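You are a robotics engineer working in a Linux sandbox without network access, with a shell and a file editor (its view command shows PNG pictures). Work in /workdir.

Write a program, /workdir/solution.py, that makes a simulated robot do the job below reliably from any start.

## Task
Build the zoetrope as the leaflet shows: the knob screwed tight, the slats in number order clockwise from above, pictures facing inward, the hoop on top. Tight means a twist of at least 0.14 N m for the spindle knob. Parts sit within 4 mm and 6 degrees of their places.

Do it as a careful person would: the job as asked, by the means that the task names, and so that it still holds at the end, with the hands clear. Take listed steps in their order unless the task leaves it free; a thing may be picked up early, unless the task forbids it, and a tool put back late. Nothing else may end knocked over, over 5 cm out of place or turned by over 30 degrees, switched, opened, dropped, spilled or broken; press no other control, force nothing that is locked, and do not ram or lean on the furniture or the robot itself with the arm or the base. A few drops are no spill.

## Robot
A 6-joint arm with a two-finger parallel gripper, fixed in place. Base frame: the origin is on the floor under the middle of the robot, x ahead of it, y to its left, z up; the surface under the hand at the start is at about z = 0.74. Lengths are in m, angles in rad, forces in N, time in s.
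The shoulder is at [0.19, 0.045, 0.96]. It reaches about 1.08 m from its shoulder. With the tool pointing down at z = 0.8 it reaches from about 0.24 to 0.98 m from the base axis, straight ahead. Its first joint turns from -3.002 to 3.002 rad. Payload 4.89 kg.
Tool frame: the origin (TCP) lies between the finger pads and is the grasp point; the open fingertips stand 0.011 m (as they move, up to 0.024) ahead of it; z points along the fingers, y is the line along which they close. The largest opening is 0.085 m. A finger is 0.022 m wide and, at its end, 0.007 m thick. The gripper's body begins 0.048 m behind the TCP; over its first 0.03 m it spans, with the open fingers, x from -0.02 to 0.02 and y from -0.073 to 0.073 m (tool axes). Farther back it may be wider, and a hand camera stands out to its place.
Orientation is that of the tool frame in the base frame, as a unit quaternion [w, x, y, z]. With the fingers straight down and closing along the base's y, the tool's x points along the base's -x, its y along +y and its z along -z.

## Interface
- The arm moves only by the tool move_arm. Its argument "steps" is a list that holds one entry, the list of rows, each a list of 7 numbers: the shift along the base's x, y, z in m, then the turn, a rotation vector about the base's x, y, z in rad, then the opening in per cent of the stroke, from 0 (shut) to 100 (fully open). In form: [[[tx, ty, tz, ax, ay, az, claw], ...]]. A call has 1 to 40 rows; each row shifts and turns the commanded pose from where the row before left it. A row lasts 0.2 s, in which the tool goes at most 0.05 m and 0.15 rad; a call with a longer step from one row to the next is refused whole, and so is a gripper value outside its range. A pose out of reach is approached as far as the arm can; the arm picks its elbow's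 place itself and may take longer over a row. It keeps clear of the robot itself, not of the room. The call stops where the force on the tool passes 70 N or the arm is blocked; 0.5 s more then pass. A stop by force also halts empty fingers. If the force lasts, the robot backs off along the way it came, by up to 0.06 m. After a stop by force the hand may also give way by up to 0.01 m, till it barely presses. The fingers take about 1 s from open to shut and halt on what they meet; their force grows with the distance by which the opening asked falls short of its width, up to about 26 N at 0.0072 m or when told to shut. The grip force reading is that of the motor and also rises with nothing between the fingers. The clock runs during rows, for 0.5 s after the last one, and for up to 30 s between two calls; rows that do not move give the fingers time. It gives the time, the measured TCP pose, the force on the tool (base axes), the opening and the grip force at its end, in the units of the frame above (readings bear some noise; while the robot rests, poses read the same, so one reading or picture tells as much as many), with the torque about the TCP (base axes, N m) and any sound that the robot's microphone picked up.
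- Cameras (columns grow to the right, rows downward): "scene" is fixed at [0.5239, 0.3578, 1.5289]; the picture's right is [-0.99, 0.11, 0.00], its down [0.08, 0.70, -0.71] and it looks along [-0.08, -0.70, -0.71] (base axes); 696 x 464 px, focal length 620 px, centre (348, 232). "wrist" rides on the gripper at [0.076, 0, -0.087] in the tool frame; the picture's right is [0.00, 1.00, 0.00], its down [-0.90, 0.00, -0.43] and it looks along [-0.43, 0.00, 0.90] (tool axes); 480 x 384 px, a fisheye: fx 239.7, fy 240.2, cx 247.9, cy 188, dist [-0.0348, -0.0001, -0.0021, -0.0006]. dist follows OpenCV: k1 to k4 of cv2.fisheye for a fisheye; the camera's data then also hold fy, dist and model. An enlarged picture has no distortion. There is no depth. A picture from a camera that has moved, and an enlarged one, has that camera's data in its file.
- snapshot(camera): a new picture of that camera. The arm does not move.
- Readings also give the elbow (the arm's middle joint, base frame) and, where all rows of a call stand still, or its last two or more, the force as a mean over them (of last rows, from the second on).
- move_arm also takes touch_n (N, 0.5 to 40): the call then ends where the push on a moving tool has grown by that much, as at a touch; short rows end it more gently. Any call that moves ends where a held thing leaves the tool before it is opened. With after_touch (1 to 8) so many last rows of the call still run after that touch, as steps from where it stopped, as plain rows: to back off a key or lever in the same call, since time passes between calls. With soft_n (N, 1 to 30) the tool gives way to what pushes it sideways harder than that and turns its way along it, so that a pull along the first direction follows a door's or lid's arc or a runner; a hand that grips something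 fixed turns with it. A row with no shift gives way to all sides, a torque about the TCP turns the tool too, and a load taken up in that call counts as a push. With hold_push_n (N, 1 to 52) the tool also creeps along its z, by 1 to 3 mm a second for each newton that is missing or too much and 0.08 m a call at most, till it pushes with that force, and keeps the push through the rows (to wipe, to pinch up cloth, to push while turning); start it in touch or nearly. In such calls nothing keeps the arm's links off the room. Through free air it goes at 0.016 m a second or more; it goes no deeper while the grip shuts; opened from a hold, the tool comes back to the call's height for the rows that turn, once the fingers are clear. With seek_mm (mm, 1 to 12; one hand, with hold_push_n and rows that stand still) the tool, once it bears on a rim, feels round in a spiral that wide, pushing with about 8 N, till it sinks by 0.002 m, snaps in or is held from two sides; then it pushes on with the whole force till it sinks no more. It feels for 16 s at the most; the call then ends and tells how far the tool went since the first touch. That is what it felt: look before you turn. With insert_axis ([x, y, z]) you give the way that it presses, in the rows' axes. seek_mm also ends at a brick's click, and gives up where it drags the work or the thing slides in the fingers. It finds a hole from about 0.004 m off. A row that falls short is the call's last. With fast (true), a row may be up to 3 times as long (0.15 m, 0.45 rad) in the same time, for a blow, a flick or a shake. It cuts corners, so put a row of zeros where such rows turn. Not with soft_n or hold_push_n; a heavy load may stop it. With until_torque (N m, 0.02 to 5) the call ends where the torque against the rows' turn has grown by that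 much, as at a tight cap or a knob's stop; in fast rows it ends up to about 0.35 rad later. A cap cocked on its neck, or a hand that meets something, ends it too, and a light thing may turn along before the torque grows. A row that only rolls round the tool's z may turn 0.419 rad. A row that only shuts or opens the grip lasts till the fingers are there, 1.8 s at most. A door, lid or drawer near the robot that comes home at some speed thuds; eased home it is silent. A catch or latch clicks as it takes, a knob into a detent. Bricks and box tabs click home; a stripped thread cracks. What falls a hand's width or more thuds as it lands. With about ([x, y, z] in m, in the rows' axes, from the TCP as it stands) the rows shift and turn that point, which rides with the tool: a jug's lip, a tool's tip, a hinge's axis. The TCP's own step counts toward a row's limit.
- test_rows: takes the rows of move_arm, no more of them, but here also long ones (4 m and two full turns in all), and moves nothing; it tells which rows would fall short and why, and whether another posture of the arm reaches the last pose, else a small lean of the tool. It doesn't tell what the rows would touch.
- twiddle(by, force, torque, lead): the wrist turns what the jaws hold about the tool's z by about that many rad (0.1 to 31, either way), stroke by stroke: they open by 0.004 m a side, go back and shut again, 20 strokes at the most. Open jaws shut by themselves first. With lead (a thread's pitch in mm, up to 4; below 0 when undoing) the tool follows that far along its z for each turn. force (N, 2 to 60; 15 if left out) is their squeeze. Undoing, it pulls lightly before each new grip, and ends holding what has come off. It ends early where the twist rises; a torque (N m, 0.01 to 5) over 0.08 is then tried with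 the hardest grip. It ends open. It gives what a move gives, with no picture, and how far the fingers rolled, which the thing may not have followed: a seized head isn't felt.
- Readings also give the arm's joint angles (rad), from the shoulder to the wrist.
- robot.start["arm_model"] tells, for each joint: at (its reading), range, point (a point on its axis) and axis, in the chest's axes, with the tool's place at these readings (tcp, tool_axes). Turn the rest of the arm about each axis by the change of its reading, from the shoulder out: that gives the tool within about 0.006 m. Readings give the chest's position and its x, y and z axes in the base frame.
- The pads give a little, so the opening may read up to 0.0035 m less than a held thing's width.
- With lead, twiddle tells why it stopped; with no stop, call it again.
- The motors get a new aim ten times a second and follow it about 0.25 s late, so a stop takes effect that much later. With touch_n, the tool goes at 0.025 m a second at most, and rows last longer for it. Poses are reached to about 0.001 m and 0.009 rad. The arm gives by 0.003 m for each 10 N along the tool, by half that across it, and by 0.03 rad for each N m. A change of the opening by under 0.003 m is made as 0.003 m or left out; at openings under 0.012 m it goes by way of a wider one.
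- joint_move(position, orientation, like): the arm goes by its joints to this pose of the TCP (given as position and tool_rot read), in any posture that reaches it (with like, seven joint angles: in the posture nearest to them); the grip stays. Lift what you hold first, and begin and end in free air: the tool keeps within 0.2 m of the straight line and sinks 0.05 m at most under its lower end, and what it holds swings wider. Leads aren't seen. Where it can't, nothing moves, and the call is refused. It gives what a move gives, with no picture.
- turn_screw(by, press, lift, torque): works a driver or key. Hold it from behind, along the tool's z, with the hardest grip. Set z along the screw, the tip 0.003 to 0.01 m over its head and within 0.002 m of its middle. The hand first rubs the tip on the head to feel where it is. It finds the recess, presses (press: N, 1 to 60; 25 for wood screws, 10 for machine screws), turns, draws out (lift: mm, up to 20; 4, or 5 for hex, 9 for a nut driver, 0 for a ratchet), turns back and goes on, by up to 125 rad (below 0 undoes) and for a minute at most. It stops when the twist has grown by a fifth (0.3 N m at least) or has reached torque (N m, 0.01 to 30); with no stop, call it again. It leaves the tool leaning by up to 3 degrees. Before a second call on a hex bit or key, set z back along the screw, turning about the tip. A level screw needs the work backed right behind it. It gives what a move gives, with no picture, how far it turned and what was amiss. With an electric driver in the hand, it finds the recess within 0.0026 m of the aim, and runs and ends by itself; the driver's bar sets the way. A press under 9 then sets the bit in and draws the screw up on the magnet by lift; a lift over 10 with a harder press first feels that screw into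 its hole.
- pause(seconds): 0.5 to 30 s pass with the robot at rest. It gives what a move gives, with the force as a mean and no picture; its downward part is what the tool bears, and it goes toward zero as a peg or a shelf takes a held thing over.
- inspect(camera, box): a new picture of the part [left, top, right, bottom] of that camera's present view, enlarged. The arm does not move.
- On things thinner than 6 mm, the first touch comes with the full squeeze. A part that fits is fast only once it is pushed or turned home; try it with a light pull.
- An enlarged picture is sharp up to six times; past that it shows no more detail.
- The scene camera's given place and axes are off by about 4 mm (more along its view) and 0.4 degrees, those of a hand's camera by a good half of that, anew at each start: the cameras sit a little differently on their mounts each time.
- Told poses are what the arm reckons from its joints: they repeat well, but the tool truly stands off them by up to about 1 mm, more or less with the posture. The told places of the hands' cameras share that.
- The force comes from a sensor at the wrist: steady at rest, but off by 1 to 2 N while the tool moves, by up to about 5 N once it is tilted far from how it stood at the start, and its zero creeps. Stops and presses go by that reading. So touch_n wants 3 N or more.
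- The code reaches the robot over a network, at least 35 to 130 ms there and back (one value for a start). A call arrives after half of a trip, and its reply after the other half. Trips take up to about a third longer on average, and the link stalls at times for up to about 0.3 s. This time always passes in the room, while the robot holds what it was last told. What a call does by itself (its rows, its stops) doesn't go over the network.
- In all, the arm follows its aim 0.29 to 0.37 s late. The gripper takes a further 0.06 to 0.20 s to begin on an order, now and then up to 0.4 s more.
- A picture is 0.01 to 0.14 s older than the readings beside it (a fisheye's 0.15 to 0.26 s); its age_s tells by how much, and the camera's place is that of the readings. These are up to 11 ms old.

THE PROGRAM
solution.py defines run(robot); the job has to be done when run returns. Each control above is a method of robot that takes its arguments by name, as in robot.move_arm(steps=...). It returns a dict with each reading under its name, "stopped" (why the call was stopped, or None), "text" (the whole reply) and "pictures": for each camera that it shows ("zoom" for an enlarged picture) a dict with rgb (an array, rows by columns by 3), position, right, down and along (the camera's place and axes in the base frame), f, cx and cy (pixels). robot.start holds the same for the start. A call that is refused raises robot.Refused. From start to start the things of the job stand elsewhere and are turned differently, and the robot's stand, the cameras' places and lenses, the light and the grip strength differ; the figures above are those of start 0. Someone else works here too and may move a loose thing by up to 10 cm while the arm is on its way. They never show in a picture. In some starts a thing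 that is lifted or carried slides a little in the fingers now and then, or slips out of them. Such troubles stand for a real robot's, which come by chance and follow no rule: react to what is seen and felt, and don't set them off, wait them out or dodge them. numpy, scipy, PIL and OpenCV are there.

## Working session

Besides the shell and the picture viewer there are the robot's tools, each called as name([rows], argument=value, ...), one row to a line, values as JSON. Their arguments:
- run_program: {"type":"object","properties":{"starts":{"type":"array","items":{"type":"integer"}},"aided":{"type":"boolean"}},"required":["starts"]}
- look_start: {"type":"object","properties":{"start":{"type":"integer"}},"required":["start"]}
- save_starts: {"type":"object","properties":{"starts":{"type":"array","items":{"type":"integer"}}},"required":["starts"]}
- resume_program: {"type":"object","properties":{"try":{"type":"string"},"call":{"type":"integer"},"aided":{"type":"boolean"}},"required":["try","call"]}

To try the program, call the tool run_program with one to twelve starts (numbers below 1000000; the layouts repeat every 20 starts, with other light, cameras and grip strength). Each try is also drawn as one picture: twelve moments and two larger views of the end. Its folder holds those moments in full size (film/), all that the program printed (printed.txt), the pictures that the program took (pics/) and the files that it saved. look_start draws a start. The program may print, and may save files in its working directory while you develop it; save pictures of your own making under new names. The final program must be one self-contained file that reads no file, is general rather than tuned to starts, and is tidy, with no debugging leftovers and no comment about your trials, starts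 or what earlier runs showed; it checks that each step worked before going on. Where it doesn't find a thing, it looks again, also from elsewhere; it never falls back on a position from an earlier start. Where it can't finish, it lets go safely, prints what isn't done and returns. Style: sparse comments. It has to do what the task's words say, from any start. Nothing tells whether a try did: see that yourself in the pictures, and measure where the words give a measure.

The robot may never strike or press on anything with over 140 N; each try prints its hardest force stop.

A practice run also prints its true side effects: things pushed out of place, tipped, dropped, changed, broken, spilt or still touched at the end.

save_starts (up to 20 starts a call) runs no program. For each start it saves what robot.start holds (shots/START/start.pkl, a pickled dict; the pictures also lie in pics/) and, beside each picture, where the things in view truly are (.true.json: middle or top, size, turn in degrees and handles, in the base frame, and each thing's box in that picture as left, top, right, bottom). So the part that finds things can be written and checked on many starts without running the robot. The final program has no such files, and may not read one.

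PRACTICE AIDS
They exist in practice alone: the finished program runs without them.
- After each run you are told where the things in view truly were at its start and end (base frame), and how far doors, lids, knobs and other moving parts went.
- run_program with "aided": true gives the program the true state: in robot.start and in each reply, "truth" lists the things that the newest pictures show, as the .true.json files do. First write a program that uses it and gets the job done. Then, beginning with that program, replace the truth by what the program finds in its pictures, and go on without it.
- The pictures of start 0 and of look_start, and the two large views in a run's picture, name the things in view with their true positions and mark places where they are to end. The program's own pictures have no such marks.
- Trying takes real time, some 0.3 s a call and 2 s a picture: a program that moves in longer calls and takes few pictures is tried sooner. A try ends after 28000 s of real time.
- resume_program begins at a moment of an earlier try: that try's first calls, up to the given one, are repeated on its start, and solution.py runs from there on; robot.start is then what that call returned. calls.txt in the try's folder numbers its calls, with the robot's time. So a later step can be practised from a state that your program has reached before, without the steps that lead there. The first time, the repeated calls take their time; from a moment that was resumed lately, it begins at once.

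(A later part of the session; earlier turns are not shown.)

```bash
cd /workdir; sed -n 1,520p src/job.py
```

```text
# Points on the hand, its camera and the wrist, in the tool frame.
HAND = np.array([[x, s * y, z] for s in (1, -1) for x, y, z in (
    (0, 0.025, 0.01), (0.015, 0.05, -0.02), (-0.015, 0.05, -0.02), (0.02, 0.073, -0.05), (-0.02, 0.073, -0.05),
    (0.02, 0.02, -0.05), (-0.02, 0.02, -0.05), (-0.04, 0.02, -0.08), (0.07, 0.025, -0.06), (0.095, 0.005, -0.06), (0.12, 0.025, -0.06),
    (0.04, 0.04, -0.18), (-0.04, 0.04, -0.18), (0.06, 0.04, -0.26), (-0.06, 0.04, -0.26))])
# The same more densely, with the fingers shut: layers from back to front and to both sides.
SHUT_HAND = np.array([[x, y, z] for back, front, side, z in (
    (-0.02, 0.02, 0.035, -0.03), (-0.02, 0.02, 0.06, -0.06), (0.06, 0.12, 0.025, -0.06), (-0.04, 0.04, 0.06, -0.085), (-0.04, 0.1, 0.04, -0.13))
    for x, y in product(np.linspace(back, front, 4), np.linspace(-side, side, 5))])
SURVEY, OVER_ALL, OVER_SLATS, OVER_SPINDLE, CLOSE_UP = 1.15, 1.06, 1.01, 0.95, 0.87
MOST_LEAN = 1.15
KNOB_START, KNOB_TIGHT, TWIST = 0.8505, 0.843, 0.2
NUDGES = 0.001 * np.array([(0, 0), (0, 0), (0, 0.6), (0, -0.6), (1, 0), (-1, 0), (0, 1.2), (0, -1.2), (2, 0), (-2, 0)])

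Spot = namedtuple("Spot", "place costs examined")


def known_spot(place, kind):
    return Spot(place, {k: 0 if k is kind else np.inf for k in LOOKS}, True)


class Job:
    def __init__(self, robot):
        self.robot, self.arm = robot, Arm(robot)
        self.fix, self.dice = np.zeros(6), np.random.default_rng(0)
        self.base = self.drum = self.hoop = self.rack = self.side = self.spare = self.grounds = None
        self.taken = self.held_width = self.yaw = None
        self.spots, self.tall = [], np.zeros((0, 3))
        self.places, self.strays, self.standing, self.unsure = {}, {}, set(), False

    # Moving and looking

    def things(self):
        """What stands about, as upright cylinders: x, y, radius and top."""
        things = [[*spot.place[:2], 0.02, 0.78] for spot in self.spots] + [[*point[:2], 0.03, 1.02] for point in self.tall]
        things += [[*self.base[:2], 0.025, SPINDLE_TIP + 0.01], [*self.drum[:2], DRUM_RADIUS + 0.012, self.drum[2] + 0.005]]
        things += [[*slot_place(self.drum, self.yaw, k)[0][:2], 0.027, SLAT_TOP + 0.01] for k in self.standing]
        if self.rack:
            things += [[*rack_place(*self.rack, i)[:2], 0.03, RACK_TOP + 0.088 * (i in self.places.values())] for i in range(12)]
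            things += [[*point[:2], 0.016, MAT + 0.02] for point in circle(self.hoop, 0.077, n=24)[0]]
        return np.array(things)

    def depths(self, points):
        """How deep these points are in the things that stand about, or in the table, from 0 to 1."""
        things = np.vstack([self.things(), [0, 0, 9, MAT + 0.005]])
        inside = things[:, 2] - np.linalg.norm(points[..., None, :2] - things[:, :2], axis=-1)
        return np.clip(np.minimum(inside, things[:, 3] - points[..., 2:]), 0, 0.03).max(-1) / 0.03

    def crowding(self, p, R):
        """How much the hand and the wrist would be in the way of things at this pose."""
        return self.depths(np.vstack([p + HAND @ R.T, p - 0.242 * R[:, 2] + 0.1 * self.arm.link(p, R) - 0.07 * UP])).sum()

    def move(self, *poses, **options):
        if not self.arm.go(*poses, **options):
            raise Trouble(self.arm.reply["stopped"] or "the arm fell short")

    def way_up(self, height):
        """The plumb pose to rise to, aside from the robot's body where that is in the way."""
        p, R = self.arm.aim
        aside = heading(self.arm.shoulder(p, R) + np.pi / 2)
        poses = [(at_height(p + shift * aside, max(p[2], height)), plumb(R)) for shift in (0, 0.05, 0.1)]
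        return next((pose for pose in poses if self.arm.reaches(pose)), poses[-1])

    def route(self, p, R, height):
        """Up, across and down to the pose, if need be round the robot's body and with the hand plumb; None if there is no way."""
        start, turned = self.arm.aim
        if any(self.crowding(at_height(start + s * (p - start), height), R) > 0.1 for s in np.linspace(0.1, 0.9, 9)):
            height = max(height, OVER_ALL if apart(start, p) > 0.05 else 0)
        first, last = at_height(start, max(start[2], height)), at_height(p, max(p[2], height))
        sweep = wrap(bearing_of(last) - bearing_of(first))

        def corner(share, like, R):
            back = turn((share - 1) * sweep * UP)
            return at_height(apart(like, [0, 0]) * heading(bearing_of(first) + share * sweep), max(first[2], last[2])), back @ R

        def carriages():
            yield [(first, turned)] * int(first[2] > start[2]), R, [(last, R)]
            low = at_height(p, min(last[2], p[2] + 0.065))
            yield [self.way_up(height)], plumb(R), [(last, plumb(R)), (low, plumb(R)), (low, R)]

        for rise, across, fall in carriages():
            for corners in ([], [(0.5, first), (1, first)], [(0, last), (0.5, last)]):
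                poses = rise + [corner(*way, across) for way in corners] + fall * int(last[2] > p[2]) + [(p, R)]
                if self.arm.reaches(*poses):
                    return poses

    def can_approach(self, p, R, height):
        poses = self.route(p - 0.035 * R[:, 2], R, height)
        return bool(poses) and self.arm.reaches(*poses, (p, R))

    def travel(self, p, R, height=OVER_SPINDLE, **options):
        poses = self.route(p, R, height)
        if poses is None:
            raise Trouble("the arm finds no way there")
        self.move(*poses, **{"step": 0.048 if self.taken else 0.08, **options})

    def look(self, *points):
        return View(hand_picture(self.arm, np.vstack(points)), self.fix)

    def overlook(self, place, radius, height=SURVEY):
        """A picture of a place, from as nearly above it as the arm gets."""
        yaw = bearing_of(place)
        for shift in (0, 0.06, 0.12, 0.2, 0.3, 0.45):
            p = at_height(place + shift * unit(self.base - place), height)
            R = down(yaw, -np.arctan2(max(0, (place - p) @ heading(yaw)), height - place[2] + 0.1))
            poses = self.route(p, R, OVER_SPINDLE)
            if poses:
                self.move(*poses, step=0.08, rest=True)
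                return self.look(around(place, radius))
        raise Trouble("the arm cannot look there")

    def stereo(self, place, radius, height, yaws, back=0.0):
        """Pictures of a place, looking along the first two of these directions that the arm can take."""
        views = []
        for yaw in yaws:
            poses = self.route(at_height(place - back * heading(yaw), height), down(yaw), height)
            if poses:
                self.move(*poses, step=0.08, rest=True, opening=0.045)
                views.append(self.look(around(place, radius)))
            if len(views) == 2:
                break
        return views

    def table_axes(self):
        """Along the table toward the drum floor's mat, and across it away from the robot."""
        out = unit(np.cross(self.side, UP))
        return unit(self.side * [1, 1, 0]), out * np.sign(out @ self.base)

    def tile(self, i, j):
        along, out = self.table_axes()
        return at_height(self.base + (0.03 + 0.33 * i) * along + (0.22 * j - 0.05) * out, MAT + 0.004)

    def tiles(self, near):
        grid = [self.tile(i, j) for i in range(-1, 3) for j in range(-1, 3)]
        return sorted((p for p in grid if 0.3 < apart(p, [0, 0]) < 0.95), key=lambda p: apart(p, near))

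    # Gripping

    def take(self, p, R, opening, width, height=OVER_SPINDLE, deeper=0.0):
        """Grips at the pose, or as much deeper as there is room, and lifts a little; gives the pose of the grip."""
        arm = self.arm
        self.travel(p - 0.035 * R[:, 2], R, height, opening=opening)
        if not arm.feel(p + deeper * R[:, 2], R, 5) and (p - arm.p) @ R[:, 2] > 0.003:
            note('met', np.round((arm.p - p) @ R * 1e3, 1), arm.force, arm.reply['wrist_torque'])  #DEV
            raise Trouble("the fingers met something")
        arm.grip(0)
        self.taken = p, R, opening
        note('grip', arm.width, np.round((arm.p - p) * 1e3, 1), np.round(arm.force, 1))  #DEV
        if abs(arm.width - width + 0.0005) > min(0.003, width / 2):
            raise Trouble("the fingers did not close on it as they should")
        self.held_width = arm.width
        gripped = arm.p, arm.R
        self.move((p + 0.02 * UP, R), step=0.007)
        return gripped

    def check_held(self):
        if self.arm.width < max(0.002, self.held_width - 0.004):
            raise Trouble("it has left the fingers")

    def lower(self, p, R, slack):
        """Lowers what is held to the pose's height, feeling round for the way on where it is stopped; False if it stays short."""
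        arm = self.arm
        for _ in range(3):
            arm.feel(at_height(arm.aim[0], p[2]), R, 5)
            note('lower', np.round((arm.p - p) @ R * 1e3, 1), round(yaw_and_tilt(R)[0], 1))  #DEV
            self.check_held()
            if arm.p[2] > p[2] + slack:
                arm.seek(8, 4)
                note('seek', np.round((arm.p - p) @ R * 1e3, 1), np.round(arm.force, 1))  #DEV
                self.check_held()
            if arm.p[2] < p[2] + slack:
                return True
        return False

    def line_up(self, point, target, axes=np.eye(3), within=(0.0004, 0.0004)):
        """Makes up for the arm's small misses, till a point that rides with the tool stands over the target."""
        arm = self.arm
        for _ in range(4):
            error = (target - arm.p - arm.R @ point) * [1, 1, 0]
            if np.all(np.abs(error @ axes)[:2] <= within):
                return
            self.move((arm.aim[0] + error, arm.aim[1]), step=0.005)

    def release(self, rise):
        arm = self.arm
        arm.grip(self.taken[2])
        self.taken = None
        self.move((arm.aim[0] + rise * UP, arm.aim[1]), step=0.02, rest=True)

    def let_go(self):
        """Puts what is still held back where it was, and lifts the hand clear."""
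        arm = self.arm
        self.unsure = True
        if self.taken and arm.width > 0.002 and np.linalg.norm(arm.p - self.taken[0]) > 0.01:
            p, R, _ = self.taken
            poses = self.route(p + 0.02 * UP, R, OVER_ALL) or self.route(p + 0.02 * UP, R, OVER_SPINDLE)
            if poses and arm.go(*poses):
                arm.feel(p, R, 4)
        if self.taken:
            arm.grip(self.taken[2])
        self.taken = None
        clear = at_height(arm.p, max(arm.p[2], OVER_SPINDLE)), arm.R
        arm.go(clear if arm.reaches(clear) else self.way_up(OVER_SPINDLE), step=0.03)

    # Finding things

    def find_large(self, view, near, half):
        """The base, the drum floor and the hoop, as far as this picture shows them."""
        bases = find_round(view, near, half, redness, [(BASE_RADIUS, 0.3)])
        hoops = find_round(view, near, half, redness, [(0.086, 0.3), (0.063, -0.3)])
        drums = [find_drum(view, at_height(p, MAT + DRUM_THICK), 0.02) for p in find_round(view, near, half, woodness, [(DRUM_RADIUS, 0.2)])[:6]]
        return bases[:1], [drum[0] for drum in drums if drum[3] > 0.6][:1], hoops[:1]

    def get_bearings(self):
        arm, ahead = self.arm, np.array([0.35, -0.2, TABLE])
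        arm.unfold()
        found = self.find_large(View(self.robot.snapshot(camera="scene")["pictures"]["scene"]), ahead, 0.8)
        for way in (-0.2, -0.8, -1.4, 0.4):
            if all(found):
                break
            self.base = self.drum = at_height(0.5 * heading(way), TABLE)
            for view in (self.overlook(at_height(0.65 * heading(way), TABLE), 0.35),
                         View(self.robot.snapshot(camera="scene")["pictures"]["scene"])):
                found = [old or new for old, new in zip(found, self.find_large(view, ahead, 0.8))]
        if not all(found):
            raise Trouble("the base, the drum floor and the hoop are not all to be seen")
        self.base, self.drum, self.hoop = (f[0] for f in found)
        self.side = self.drum - self.base
        arm.claw = 50.0
        tiles = [self.tile(i, j) for i, j in ((0, 0), (0, 1), (1, 1), (1, 0))]
        views = [self.overlook(tile, 0.26) for tile in tiles]
        self.grounds = ground_tones(views[0], at_height(self.base, TABLE), views[-1], at_height(self.drum, MAT))
        for tile, view in zip(tiles, views):
            self.survey(tile, view)
        self.calibrate()

    def sight_drum(self):
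        """Finds the loose drum floor from close above: its middle, axis and a slot's direction."""
        axis = UP
        for tile in [None, self.drum] + self.tiles(self.drum):
            if tile is not None:
                view = self.overlook(tile, 0.26)
                drums = (find_fallen_drum(view, p) for p in find_round(view, tile, 0.3, woodness, [(DRUM_RADIUS, 0.2)])[:3])
                drum = next((drum for drum in drums if drum[3] > 0.55), None)
                if not drum:
                    continue
                self.drum, axis = drum[:2]
            *pose, share = find_drum(self.overlook(self.drum, 0.1, self.drum[2] + 0.13), self.drum, 0.016, axis)
            note('drum', np.round(pose[0], 4), np.round(pose[1], 3), round(share, 2))  #DEV
            if share > 0.6:
                self.drum = pose[0]
                return pose
        raise Trouble("the drum floor is not to be seen")

    def sight_base(self):
        """The middle of the base's rim, where it was or round about, and the picture that shows it, if one does."""
        for wide in (False, True):
            for near in self.find_large(self.overlook(self.base, 0.26), self.base, 0.3)[0] if wide else [self.base]:
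                view, rim = self.overlook(near, 0.095, OVER_SPINDLE), at_height(near, BASE_RIM)
                rim += search([view], lambda _: circle(rim, BASE_RADIUS), 0.02, 0.002)[1]
                rim, _, share = fit_circle([view], rim, UP, BASE_RADIUS, [0.005, 0.005, 0.008, FIXED, FIXED], (12, 6, 3, 2))
                note('base', np.round((rim - self.base) * 1e3, 1), round(share, 2))  #DEV
                if share > 0.5:
                    return rim, view
        return self.base, None

    def follow_base(self):
        """After trouble, allows that the base was moved, as long as the drum floor does not hide it."""
        if self.unsure and apart(self.base, self.drum) > 0.01:
            rim = self.sight_base()[0]
            if apart(rim, self.base) > 0.002:
                self.base = at_height(rim, BASE_RIM)

    def calibrate(self):
        """Finds how the hand camera sits on its mount, from the drum floor's slots and the base's rim."""
        self.fix = np.zeros(6)
        centre, _, yaw = self.sight_drum()
        views = []
        for side, height in ((0, 0.25), (1, 0.11), (0, 0.08), (-1, 0.11)):
            way = bearing_of(centre) + 1.3 * side
            self.move((centre + height * UP - 0.07 * side * heading(way + np.pi / 2), down(way)), rest=True)
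            views.append(self.look(around(centre, 0.1)))
        fix, centre, share = calibrate(views, centre, yaw)
        if share < 0.7:
            raise Trouble("the views of the drum floor do not agree")
        self.fix = fix
        rim, view = self.sight_base()
        if view is None:
            raise Trouble("the base is not to be seen")
        self.fix[:3] += CAMERA_AXES.T @ [0, 0, rim[2] - BASE_RIM]
        self.drum = centre + (BASE_RIM - rim[2]) * UP
        self.spare = at_height(centre, MAT)
        view.correct(self.fix)
        tip = at_height(rim, SPINDLE_TIP)
        tip += search([view], lambda _: circle(tip, 0.003, n=24), 0.001, 0.00025)[1]
        self.base = at_height((rim + tip) / 2, BASE_RIM)
        note('tip - rim', np.round((tip - rim)[:2] * 1e3, 2))  #DEV
        note('fix', np.round(self.fix, 5), self.base, self.drum, share)  #DEV

    def survey(self, place, view=None):
        """Notes the small things and the tall things round a place."""
        plan = Plan(view or self.overlook(place, 0.26), self.grounds, place, 0.34)
        tall = [p for p in plan.bulky() if apart(p, self.base) > 0.11 and min(apart(p, self.drum), apart(p, self.hoop)) > 0.13]
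        on_table = [p for p in tall if (p - self.base) @ self.table_axes()[1] > -0.1]
        self.tall = np.vstack([self.tall[plan.at(plan.valid, self.tall) == 0], *on_table])
        spots = [spot for spot in self.spots if not plan.at(plan.whole, spot.place)]
        for p, costs in plan.spots():
            same = [spot for spot in self.spots if spot.examined and apart(spot.place, p) < 0.012]
            if min(costs.values()) < 16 and apart(p, self.base) > 0.08 and apart(p, self.drum) > 0.09 \
                    and all(apart(p, point) > 0.025 for point in tall):
                spots.append(same[0] if same else Spot(p, costs, False))
        self.spots = spots
        note('spots', [(np.round(s.place[:2], 3).tolist(), np.minimum(99, np.round(list(s.costs.values()))).astype(int).tolist()) for s in self.spots], len(self.tall))  #DEV

    def survey_stand(self, kind):
        """Notes where this ring may have fallen onto the spindle, the base or the drum floor."""
        places = [self.base] * (kind is not KNOB)
        for middle in [self.base] + [self.drum] * (apart(self.base, self.drum) > 0.01):
            view, shifts = self.overlook(middle, 0.12, 1.0), level_grid(0.096, 0.002)
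            shifts = shifts[np.abs(np.linalg.norm(shifts, axis=1) - 0.06) < 0.036]
            centre = at_height(middle, self.floors(middle + [0.05, 0, 0])[0] + kind.height / 2)
            scores = np.max([agreement(view, ring_outline(kind, centre, axis, view.p), shifts, 0.002) for axis in [UP] + tilts(0.25, 4)], 0)
            note('stand', round(scores.max(), 2), shifts[scores.argmax()])  #DEV
            places.append(centre + shifts[scores.argmax()])
        self.spots += [known_spot(place, kind) for place in places]

    def floors(self, place):
        """The heights on which a ring may rest there."""
        if apart(place, self.base) < 0.005:
            return [SHOULDER]
        if apart(place, self.drum) < DRUM_RADIUS:
            return [self.drum[2]]
        return [BASE_RIM + 0.003, BASE_RIM + 0.008] if apart(place, self.base) < BASE_RADIUS else [TABLE, MAT]

    def examine(self, place):
        """Looks at a small thing from two sides: its kind, middle and axis, and the two views."""
        floors = self.floors(place)
        place = at_height(place, floors[-1] + 0.004)
        p = at_height(place, max(floors[0] + CLOSE_UP - TABLE, (SPINDLE_TIP + 0.045) * (apart(place, self.base) < 0.1)))
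        yaws = bearing_of(place) + 0.3 * np.arange(-9, 9)
        costs = np.array([self.crowding(p, down(yaw)) + 0.02 * abs(yaw - bearing_of(place)) for yaw in yaws])
        first = np.argmin(np.convolve(costs, np.ones(5), "valid"))
        self.travel(p, down(yaws[first]), opening=0.045, rest=True)
        views = [self.look(around(place, 0.055))]
        self.move((p, down(yaws[first + 4])), rest=True)
        views.append(self.look(around(place, 0.055)))
        for reach in (0.012, 0.028):
            fits = {kind: find_ring(views, kind, place, reach, floors) for kind in LOOKS}
            kind = max(fits, key=lambda k: fits[k][2])
            if fits[kind][2] > 0.6:
                break
        centre, axis, share = fits[kind]
        note('examine', np.round([f[2] for f in fits.values()], 2), np.round(centre, 4), np.round(axis, 2))  #DEV
        if axis[2] > np.cos(0.1):
            centre, axis = at_height(centre, min(floors, key=lambda z: abs(z + kind.height / 2 - centre[2])) + kind.height / 2), UP
        return kind if share > (0.4 if floors[0] == TABLE else 0.55) and centre[2] > floors[0] else None, centre, axis, views

    def find(self, kind):
        """Examines the likely spots; where the thing is at none, looks about afresh, and at last at the unlikely ones."""
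        near = min(self.spots, key=lambda spot: spot.costs[kind]).place if self.spots else self.drum
        surveys = [partial(self.survey, tile) for tile in [near] + self.tiles(near)]
        surveys.insert(2, partial(self.survey_stand, kind))
        for survey, doubt in [(None, 10)] + [(survey, 12) for survey in surveys] + [(None, np.inf)]:
            if survey:
                survey()
            for spot in sorted((spot for spot in self.spots if spot.costs[kind] < doubt), key=lambda spot: spot.costs[kind])[:6]:
                self.spots = [other for other in self.spots if other is not spot]
                found, centre, axis, views = self.examine(spot.place)
                if found is kind:
                    return centre, axis, views
                self.spots.append(known_spot(centre if found else spot.place, found))
        self.spots = []
        raise Trouble("it is not to be seen")

    # The spindle

    def choose_grasp(self, kind, centre, axis, views):
        """The pose that takes a ring most nearly along its axis with room for the fingers and the hand."""
        floor = centre[2] - rest_height(kind, axis)
        plans = [Plan(view, self.grounds, at_height(centre, floor + 0.004), 0.05, 0.001) for view in views]
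        odd = np.minimum(plans[0].odd, plans[1].odd)
        if axis[2] > 0.99 and floor < MAT - 0.004 and kind is not COLUMN:
            odd = np.maximum(odd, plans[0].mat * plans[1].mat)
        pads = np.array([[x, s * (kind.radius + y), 0] for s in (1, -1) for x in np.arange(-12, 13, 2) * 0.001 for y in np.arange(3, 16, 2) * 0.001])
        ends = [axis, -axis] if axis[2] < 0.3 else [axis]
        if axis[2] > 0.999:
            poses = [(axis, down(yaw, lean)) for yaw in np.arange(36) * np.pi / 18 for lean in (0, 0.45)]
        else:
            poses = [(end, down(bearing_of(axis) + flip, lean)) for end in ends for flip in (0, np.pi) for lean in np.arange(-0.55, 1.0, 0.05)]
        options = []
        for end, R in poses:
            lean, left = np.arcsin(R[2, 0]), np.arctan2(end @ R[:, 0], -end @ R[:, 2])
            depth = min(kind.depth if abs(left) < 0.3 else 0.005, (centre[2] - floor - 0.001 - 0.011 * abs(np.sin(lean))) / np.cos(lean))
            p = centre - (fingertip(2 * kind.radius) - depth) * R[:, 2]
            cost = 3 * self.crowding(p, R) + 20 * plans[0].at(odd, centre + pads @ R.T).mean() * (kind is not COLUMN or axis[2] < 0.9)
            if -0.7 < left < 1.2:
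                options.append((cost + 2 * abs(left) + 0.03 * abs(self.arm.wrist(p, R)), p, R, end))
        for cost, p, R, end in sorted(options, key=lambda o: o[0]):
            if self.can_approach(p, R, CLOSE_UP):
                note('grasp', round(cost, 2), 'yaw', round(yaw_and_tilt(R)[0], 2), 'lean', round(np.arcsin(R[2, 0]), 2), 'crowd', round(self.crowding(p, R), 2))  #DEV
                return p, R, end
        raise Trouble("there is no way to grip it")

    def over_spindle(self, grip, yaw, height):
        """The pose that holds a thing upright on the spindle's line; grip is its lowest middle and its axis in the tool frame."""
        R = down(yaw, np.arctan2(grip[1][0], -grip[1][2]))
        R = turn(swing(R @ grip[1], UP)) @ R
        return at_height(self.base, height) - R @ grip[0], R

    def carry_over(self, grip, height, seat):
        """Brings what is held over the spindle, turned the way that leaves the hand most room."""
        def cost(yaw):
            p, R = self.over_spindle(grip, yaw, seat)
            return self.crowding(p, R) + 0.2 * abs(self.arm.wrist(p, R)) + 0.1 * abs(self.arm.wrist(p, R) - self.arm.joints[-1])

        for yaw in sorted(np.arange(24) * np.pi / 12, key=cost):
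            p, R = self.over_spindle(grip, yaw, height)
            poses = self.route(p, R, p[2])
            if poses and self.arm.reaches(*poses, self.over_spindle(grip, yaw, seat)):
                self.move(*poses, rest=True)
                self.check_held()
                return yaw
        raise Trouble("the arm cannot bring it over the spindle")

    def in_hand(self, point, axis, pose=None):
        p, R = pose or (self.arm.p, self.arm.R)
        return (point - p) @ R, axis @ R

    def in_room(self, grip):
        return self.arm.p + self.arm.R @ grip[0], self.arm.R @ grip[1]

    def thread(self, grip, yaw, seat, slack):
        """Slides what is held down the spindle, as far as the palm lets it."""
        arm = self.arm
        self.move(self.over_spindle(grip, yaw, SPINDLE_TIP + 0.005))
        self.line_up(grip[0], self.base, within=(0.0007, 0.0007))
        if seat < SHOULDER and arm.feel(arm.aim[0] + (SHOULDER - SPINDLE_TIP) * UP, arm.aim[1], 5):
            self.line_up(grip[0], self.base)
        lean = np.arccos(-grip[1][2])
        room = min(0.075, 0.047 / np.cos(lean)) - grip[0] @ grip[1]
        home = self.lower(*self.over_spindle(grip, yaw, max(seat + 0.0005, SPINDLE_TIP - room)), slack)
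        if not home and self.in_room(grip)[0][2] > SHOULDER - 0.01:
            raise Trouble("it does not go onto the spindle")

    def fetch_ring(self, kind, seat):
        """Takes a ring and slides it onto the spindle; the fingers still hold it."""
        centre, axis, views = self.find(kind)
        p, R, axis = self.choose_grasp(kind, centre, axis, views)
        self.spots.append(known_spot(centre, kind))
        gripped = self.take(p, R, 2 * kind.radius + 0.009, 2 * kind.radius, CLOSE_UP)
        foot, axis = self.in_hand(centre - kind.height / 2 * axis, axis, gripped)
        grip = foot * [1, 0, 1], unit(axis * [1, 0, 1])
        yaw = self.carry_over(grip, SPINDLE_TIP + 0.02, seat)
        foot, axis = self.in_room(grip)
        centre = foot + kind.height / 2 * axis
        view = self.look(around(centre, 0.035), around(at_height(self.base, SPINDLE_TIP), 0.01))
        centre, seen_axis, share = fit_held_ring(view, kind, centre, axis)
        note('in hand', np.round((self.in_hand(centre - kind.height / 2 * seen_axis, axis)[0] - grip[0]) * 1e3, 1), np.round(seen_axis @ self.arm.R - grip[1], 3), round(share, 2))  #DEV
        if share > 0.35:
            grip = self.in_hand(centre - kind.height / 2 * seen_axis, seen_axis)
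        self.thread(grip, yaw, seat, 0.003 if kind is KNOB else 0.006)
        self.spots.pop()

    def on_seat(self, kind, seat, slack=0.003):
        """The height of the ring's foot if it is seen on the spindle about there."""
        centre = at_height(self.base, seat + kind.height / 2)
        for side in (0, 1.5, -1.5):
            self.travel(at_height(self.base, SPINDLE_TIP + 0.045), down(bearing_of(self.base) + side), SPINDLE_TIP + 0.045, opening=0.04, rest=True)
            view = self.look(around(centre, 0.035))
            guesses = centre + np.outer(np.arange(0.003 - slack, slack - 0.002, 0.004), UP)
            seen, _, share = max((fit_upright_ring(view, kind, guess) for guess in guesses), key=lambda f: f[2])
            note('seat', np.round((seen - centre) * 1e3, 1), round(share, 2))  #DEV
            if share > kind.enough and abs(seen[2] - centre[2]) < slack:
                self.base = at_height(seen, BASE_RIM)
                return seen[2] - kind.height / 2

    def stack_ring(self, kind, seat):
        if self.unsure and self.on_seat(kind, seat):
            return
        self.follow_base()
        self.fetch_ring(kind, seat)
        self.release(SPINDLE_TIP + 0.045 - self.arm.p[2])
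        if not self.on_seat(kind, seat):
            raise Trouble("it is not seen on its seat")

    def drum_on_spindle(self):
        """The drum floor's middle, axis and a slot's direction if it is on its seat or caught on the spindle's shoulder."""
        self.travel(at_height(self.base, 0.96), down(bearing_of(self.base)), rest=True)
        view = self.look(around(at_height(self.base, DRUM_FACE), 0.11))
        for height in (DRUM_FACE, SHOULDER + DRUM_THICK):
            *pose, share = find_drum(view, at_height(self.base, height), 0.006)
            note('drum on', np.round((pose[0] - at_height(self.base, height)) * 1e3, 1), np.round(pose[1], 3), round(share, 2))  #DEV
            if share > 0.5:
                return pose

    def fetch_drum(self, centre, axis):
        R = turn(swing(UP, axis)) @ down(bearing_of(centre))
        gripped = self.take(centre + (0.0015 + fingertip(2 * HUB_RADIUS)) * axis, R, 2 * HUB_RADIUS + 0.012, 2 * HUB_RADIUS, CLOSE_UP)
        foot, axis = self.in_hand(centre - DRUM_THICK * axis, axis, gripped)
        grip, seat = (foot * [1, 0, 1], axis), DRUM_FACE - DRUM_THICK
        yaw = self.carry_over(grip, SPINDLE_TIP + 0.02, seat)
        foot, axis = self.in_room(grip)
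        view = self.look(around(foot + DRUM_THICK * axis, 0.09))
        centre, axis, _, share = fit_held_drum(view, foot + DRUM_THICK * axis, axis, self.arm.R[:, 1], self.fingers())
        note('in hand', np.round((self.in_hand(centre - DRUM_THICK * axis, axis)[0] - grip[0]) * 1e3, 1), np.round(axis @ self.arm.R - grip[1], 3), round(share, 2))  #DEV
        if share > 0.75:
            grip = self.in_hand(centre - DRUM_THICK * axis, axis)
        self.thread(grip, yaw, seat, 0.005)
        self.release(0.05)

    def stack_drum(self):
        found = self.unsure and self.drum_on_spindle()
        if not found:
            self.follow_base()
        if not found or found[0][2] > DRUM_FACE + 0.003:
            self.fetch_drum(*(found or self.sight_drum())[:2])
            found = self.drum_on_spindle()
        if not found or found[0][2] > DRUM_FACE + 0.003:
```

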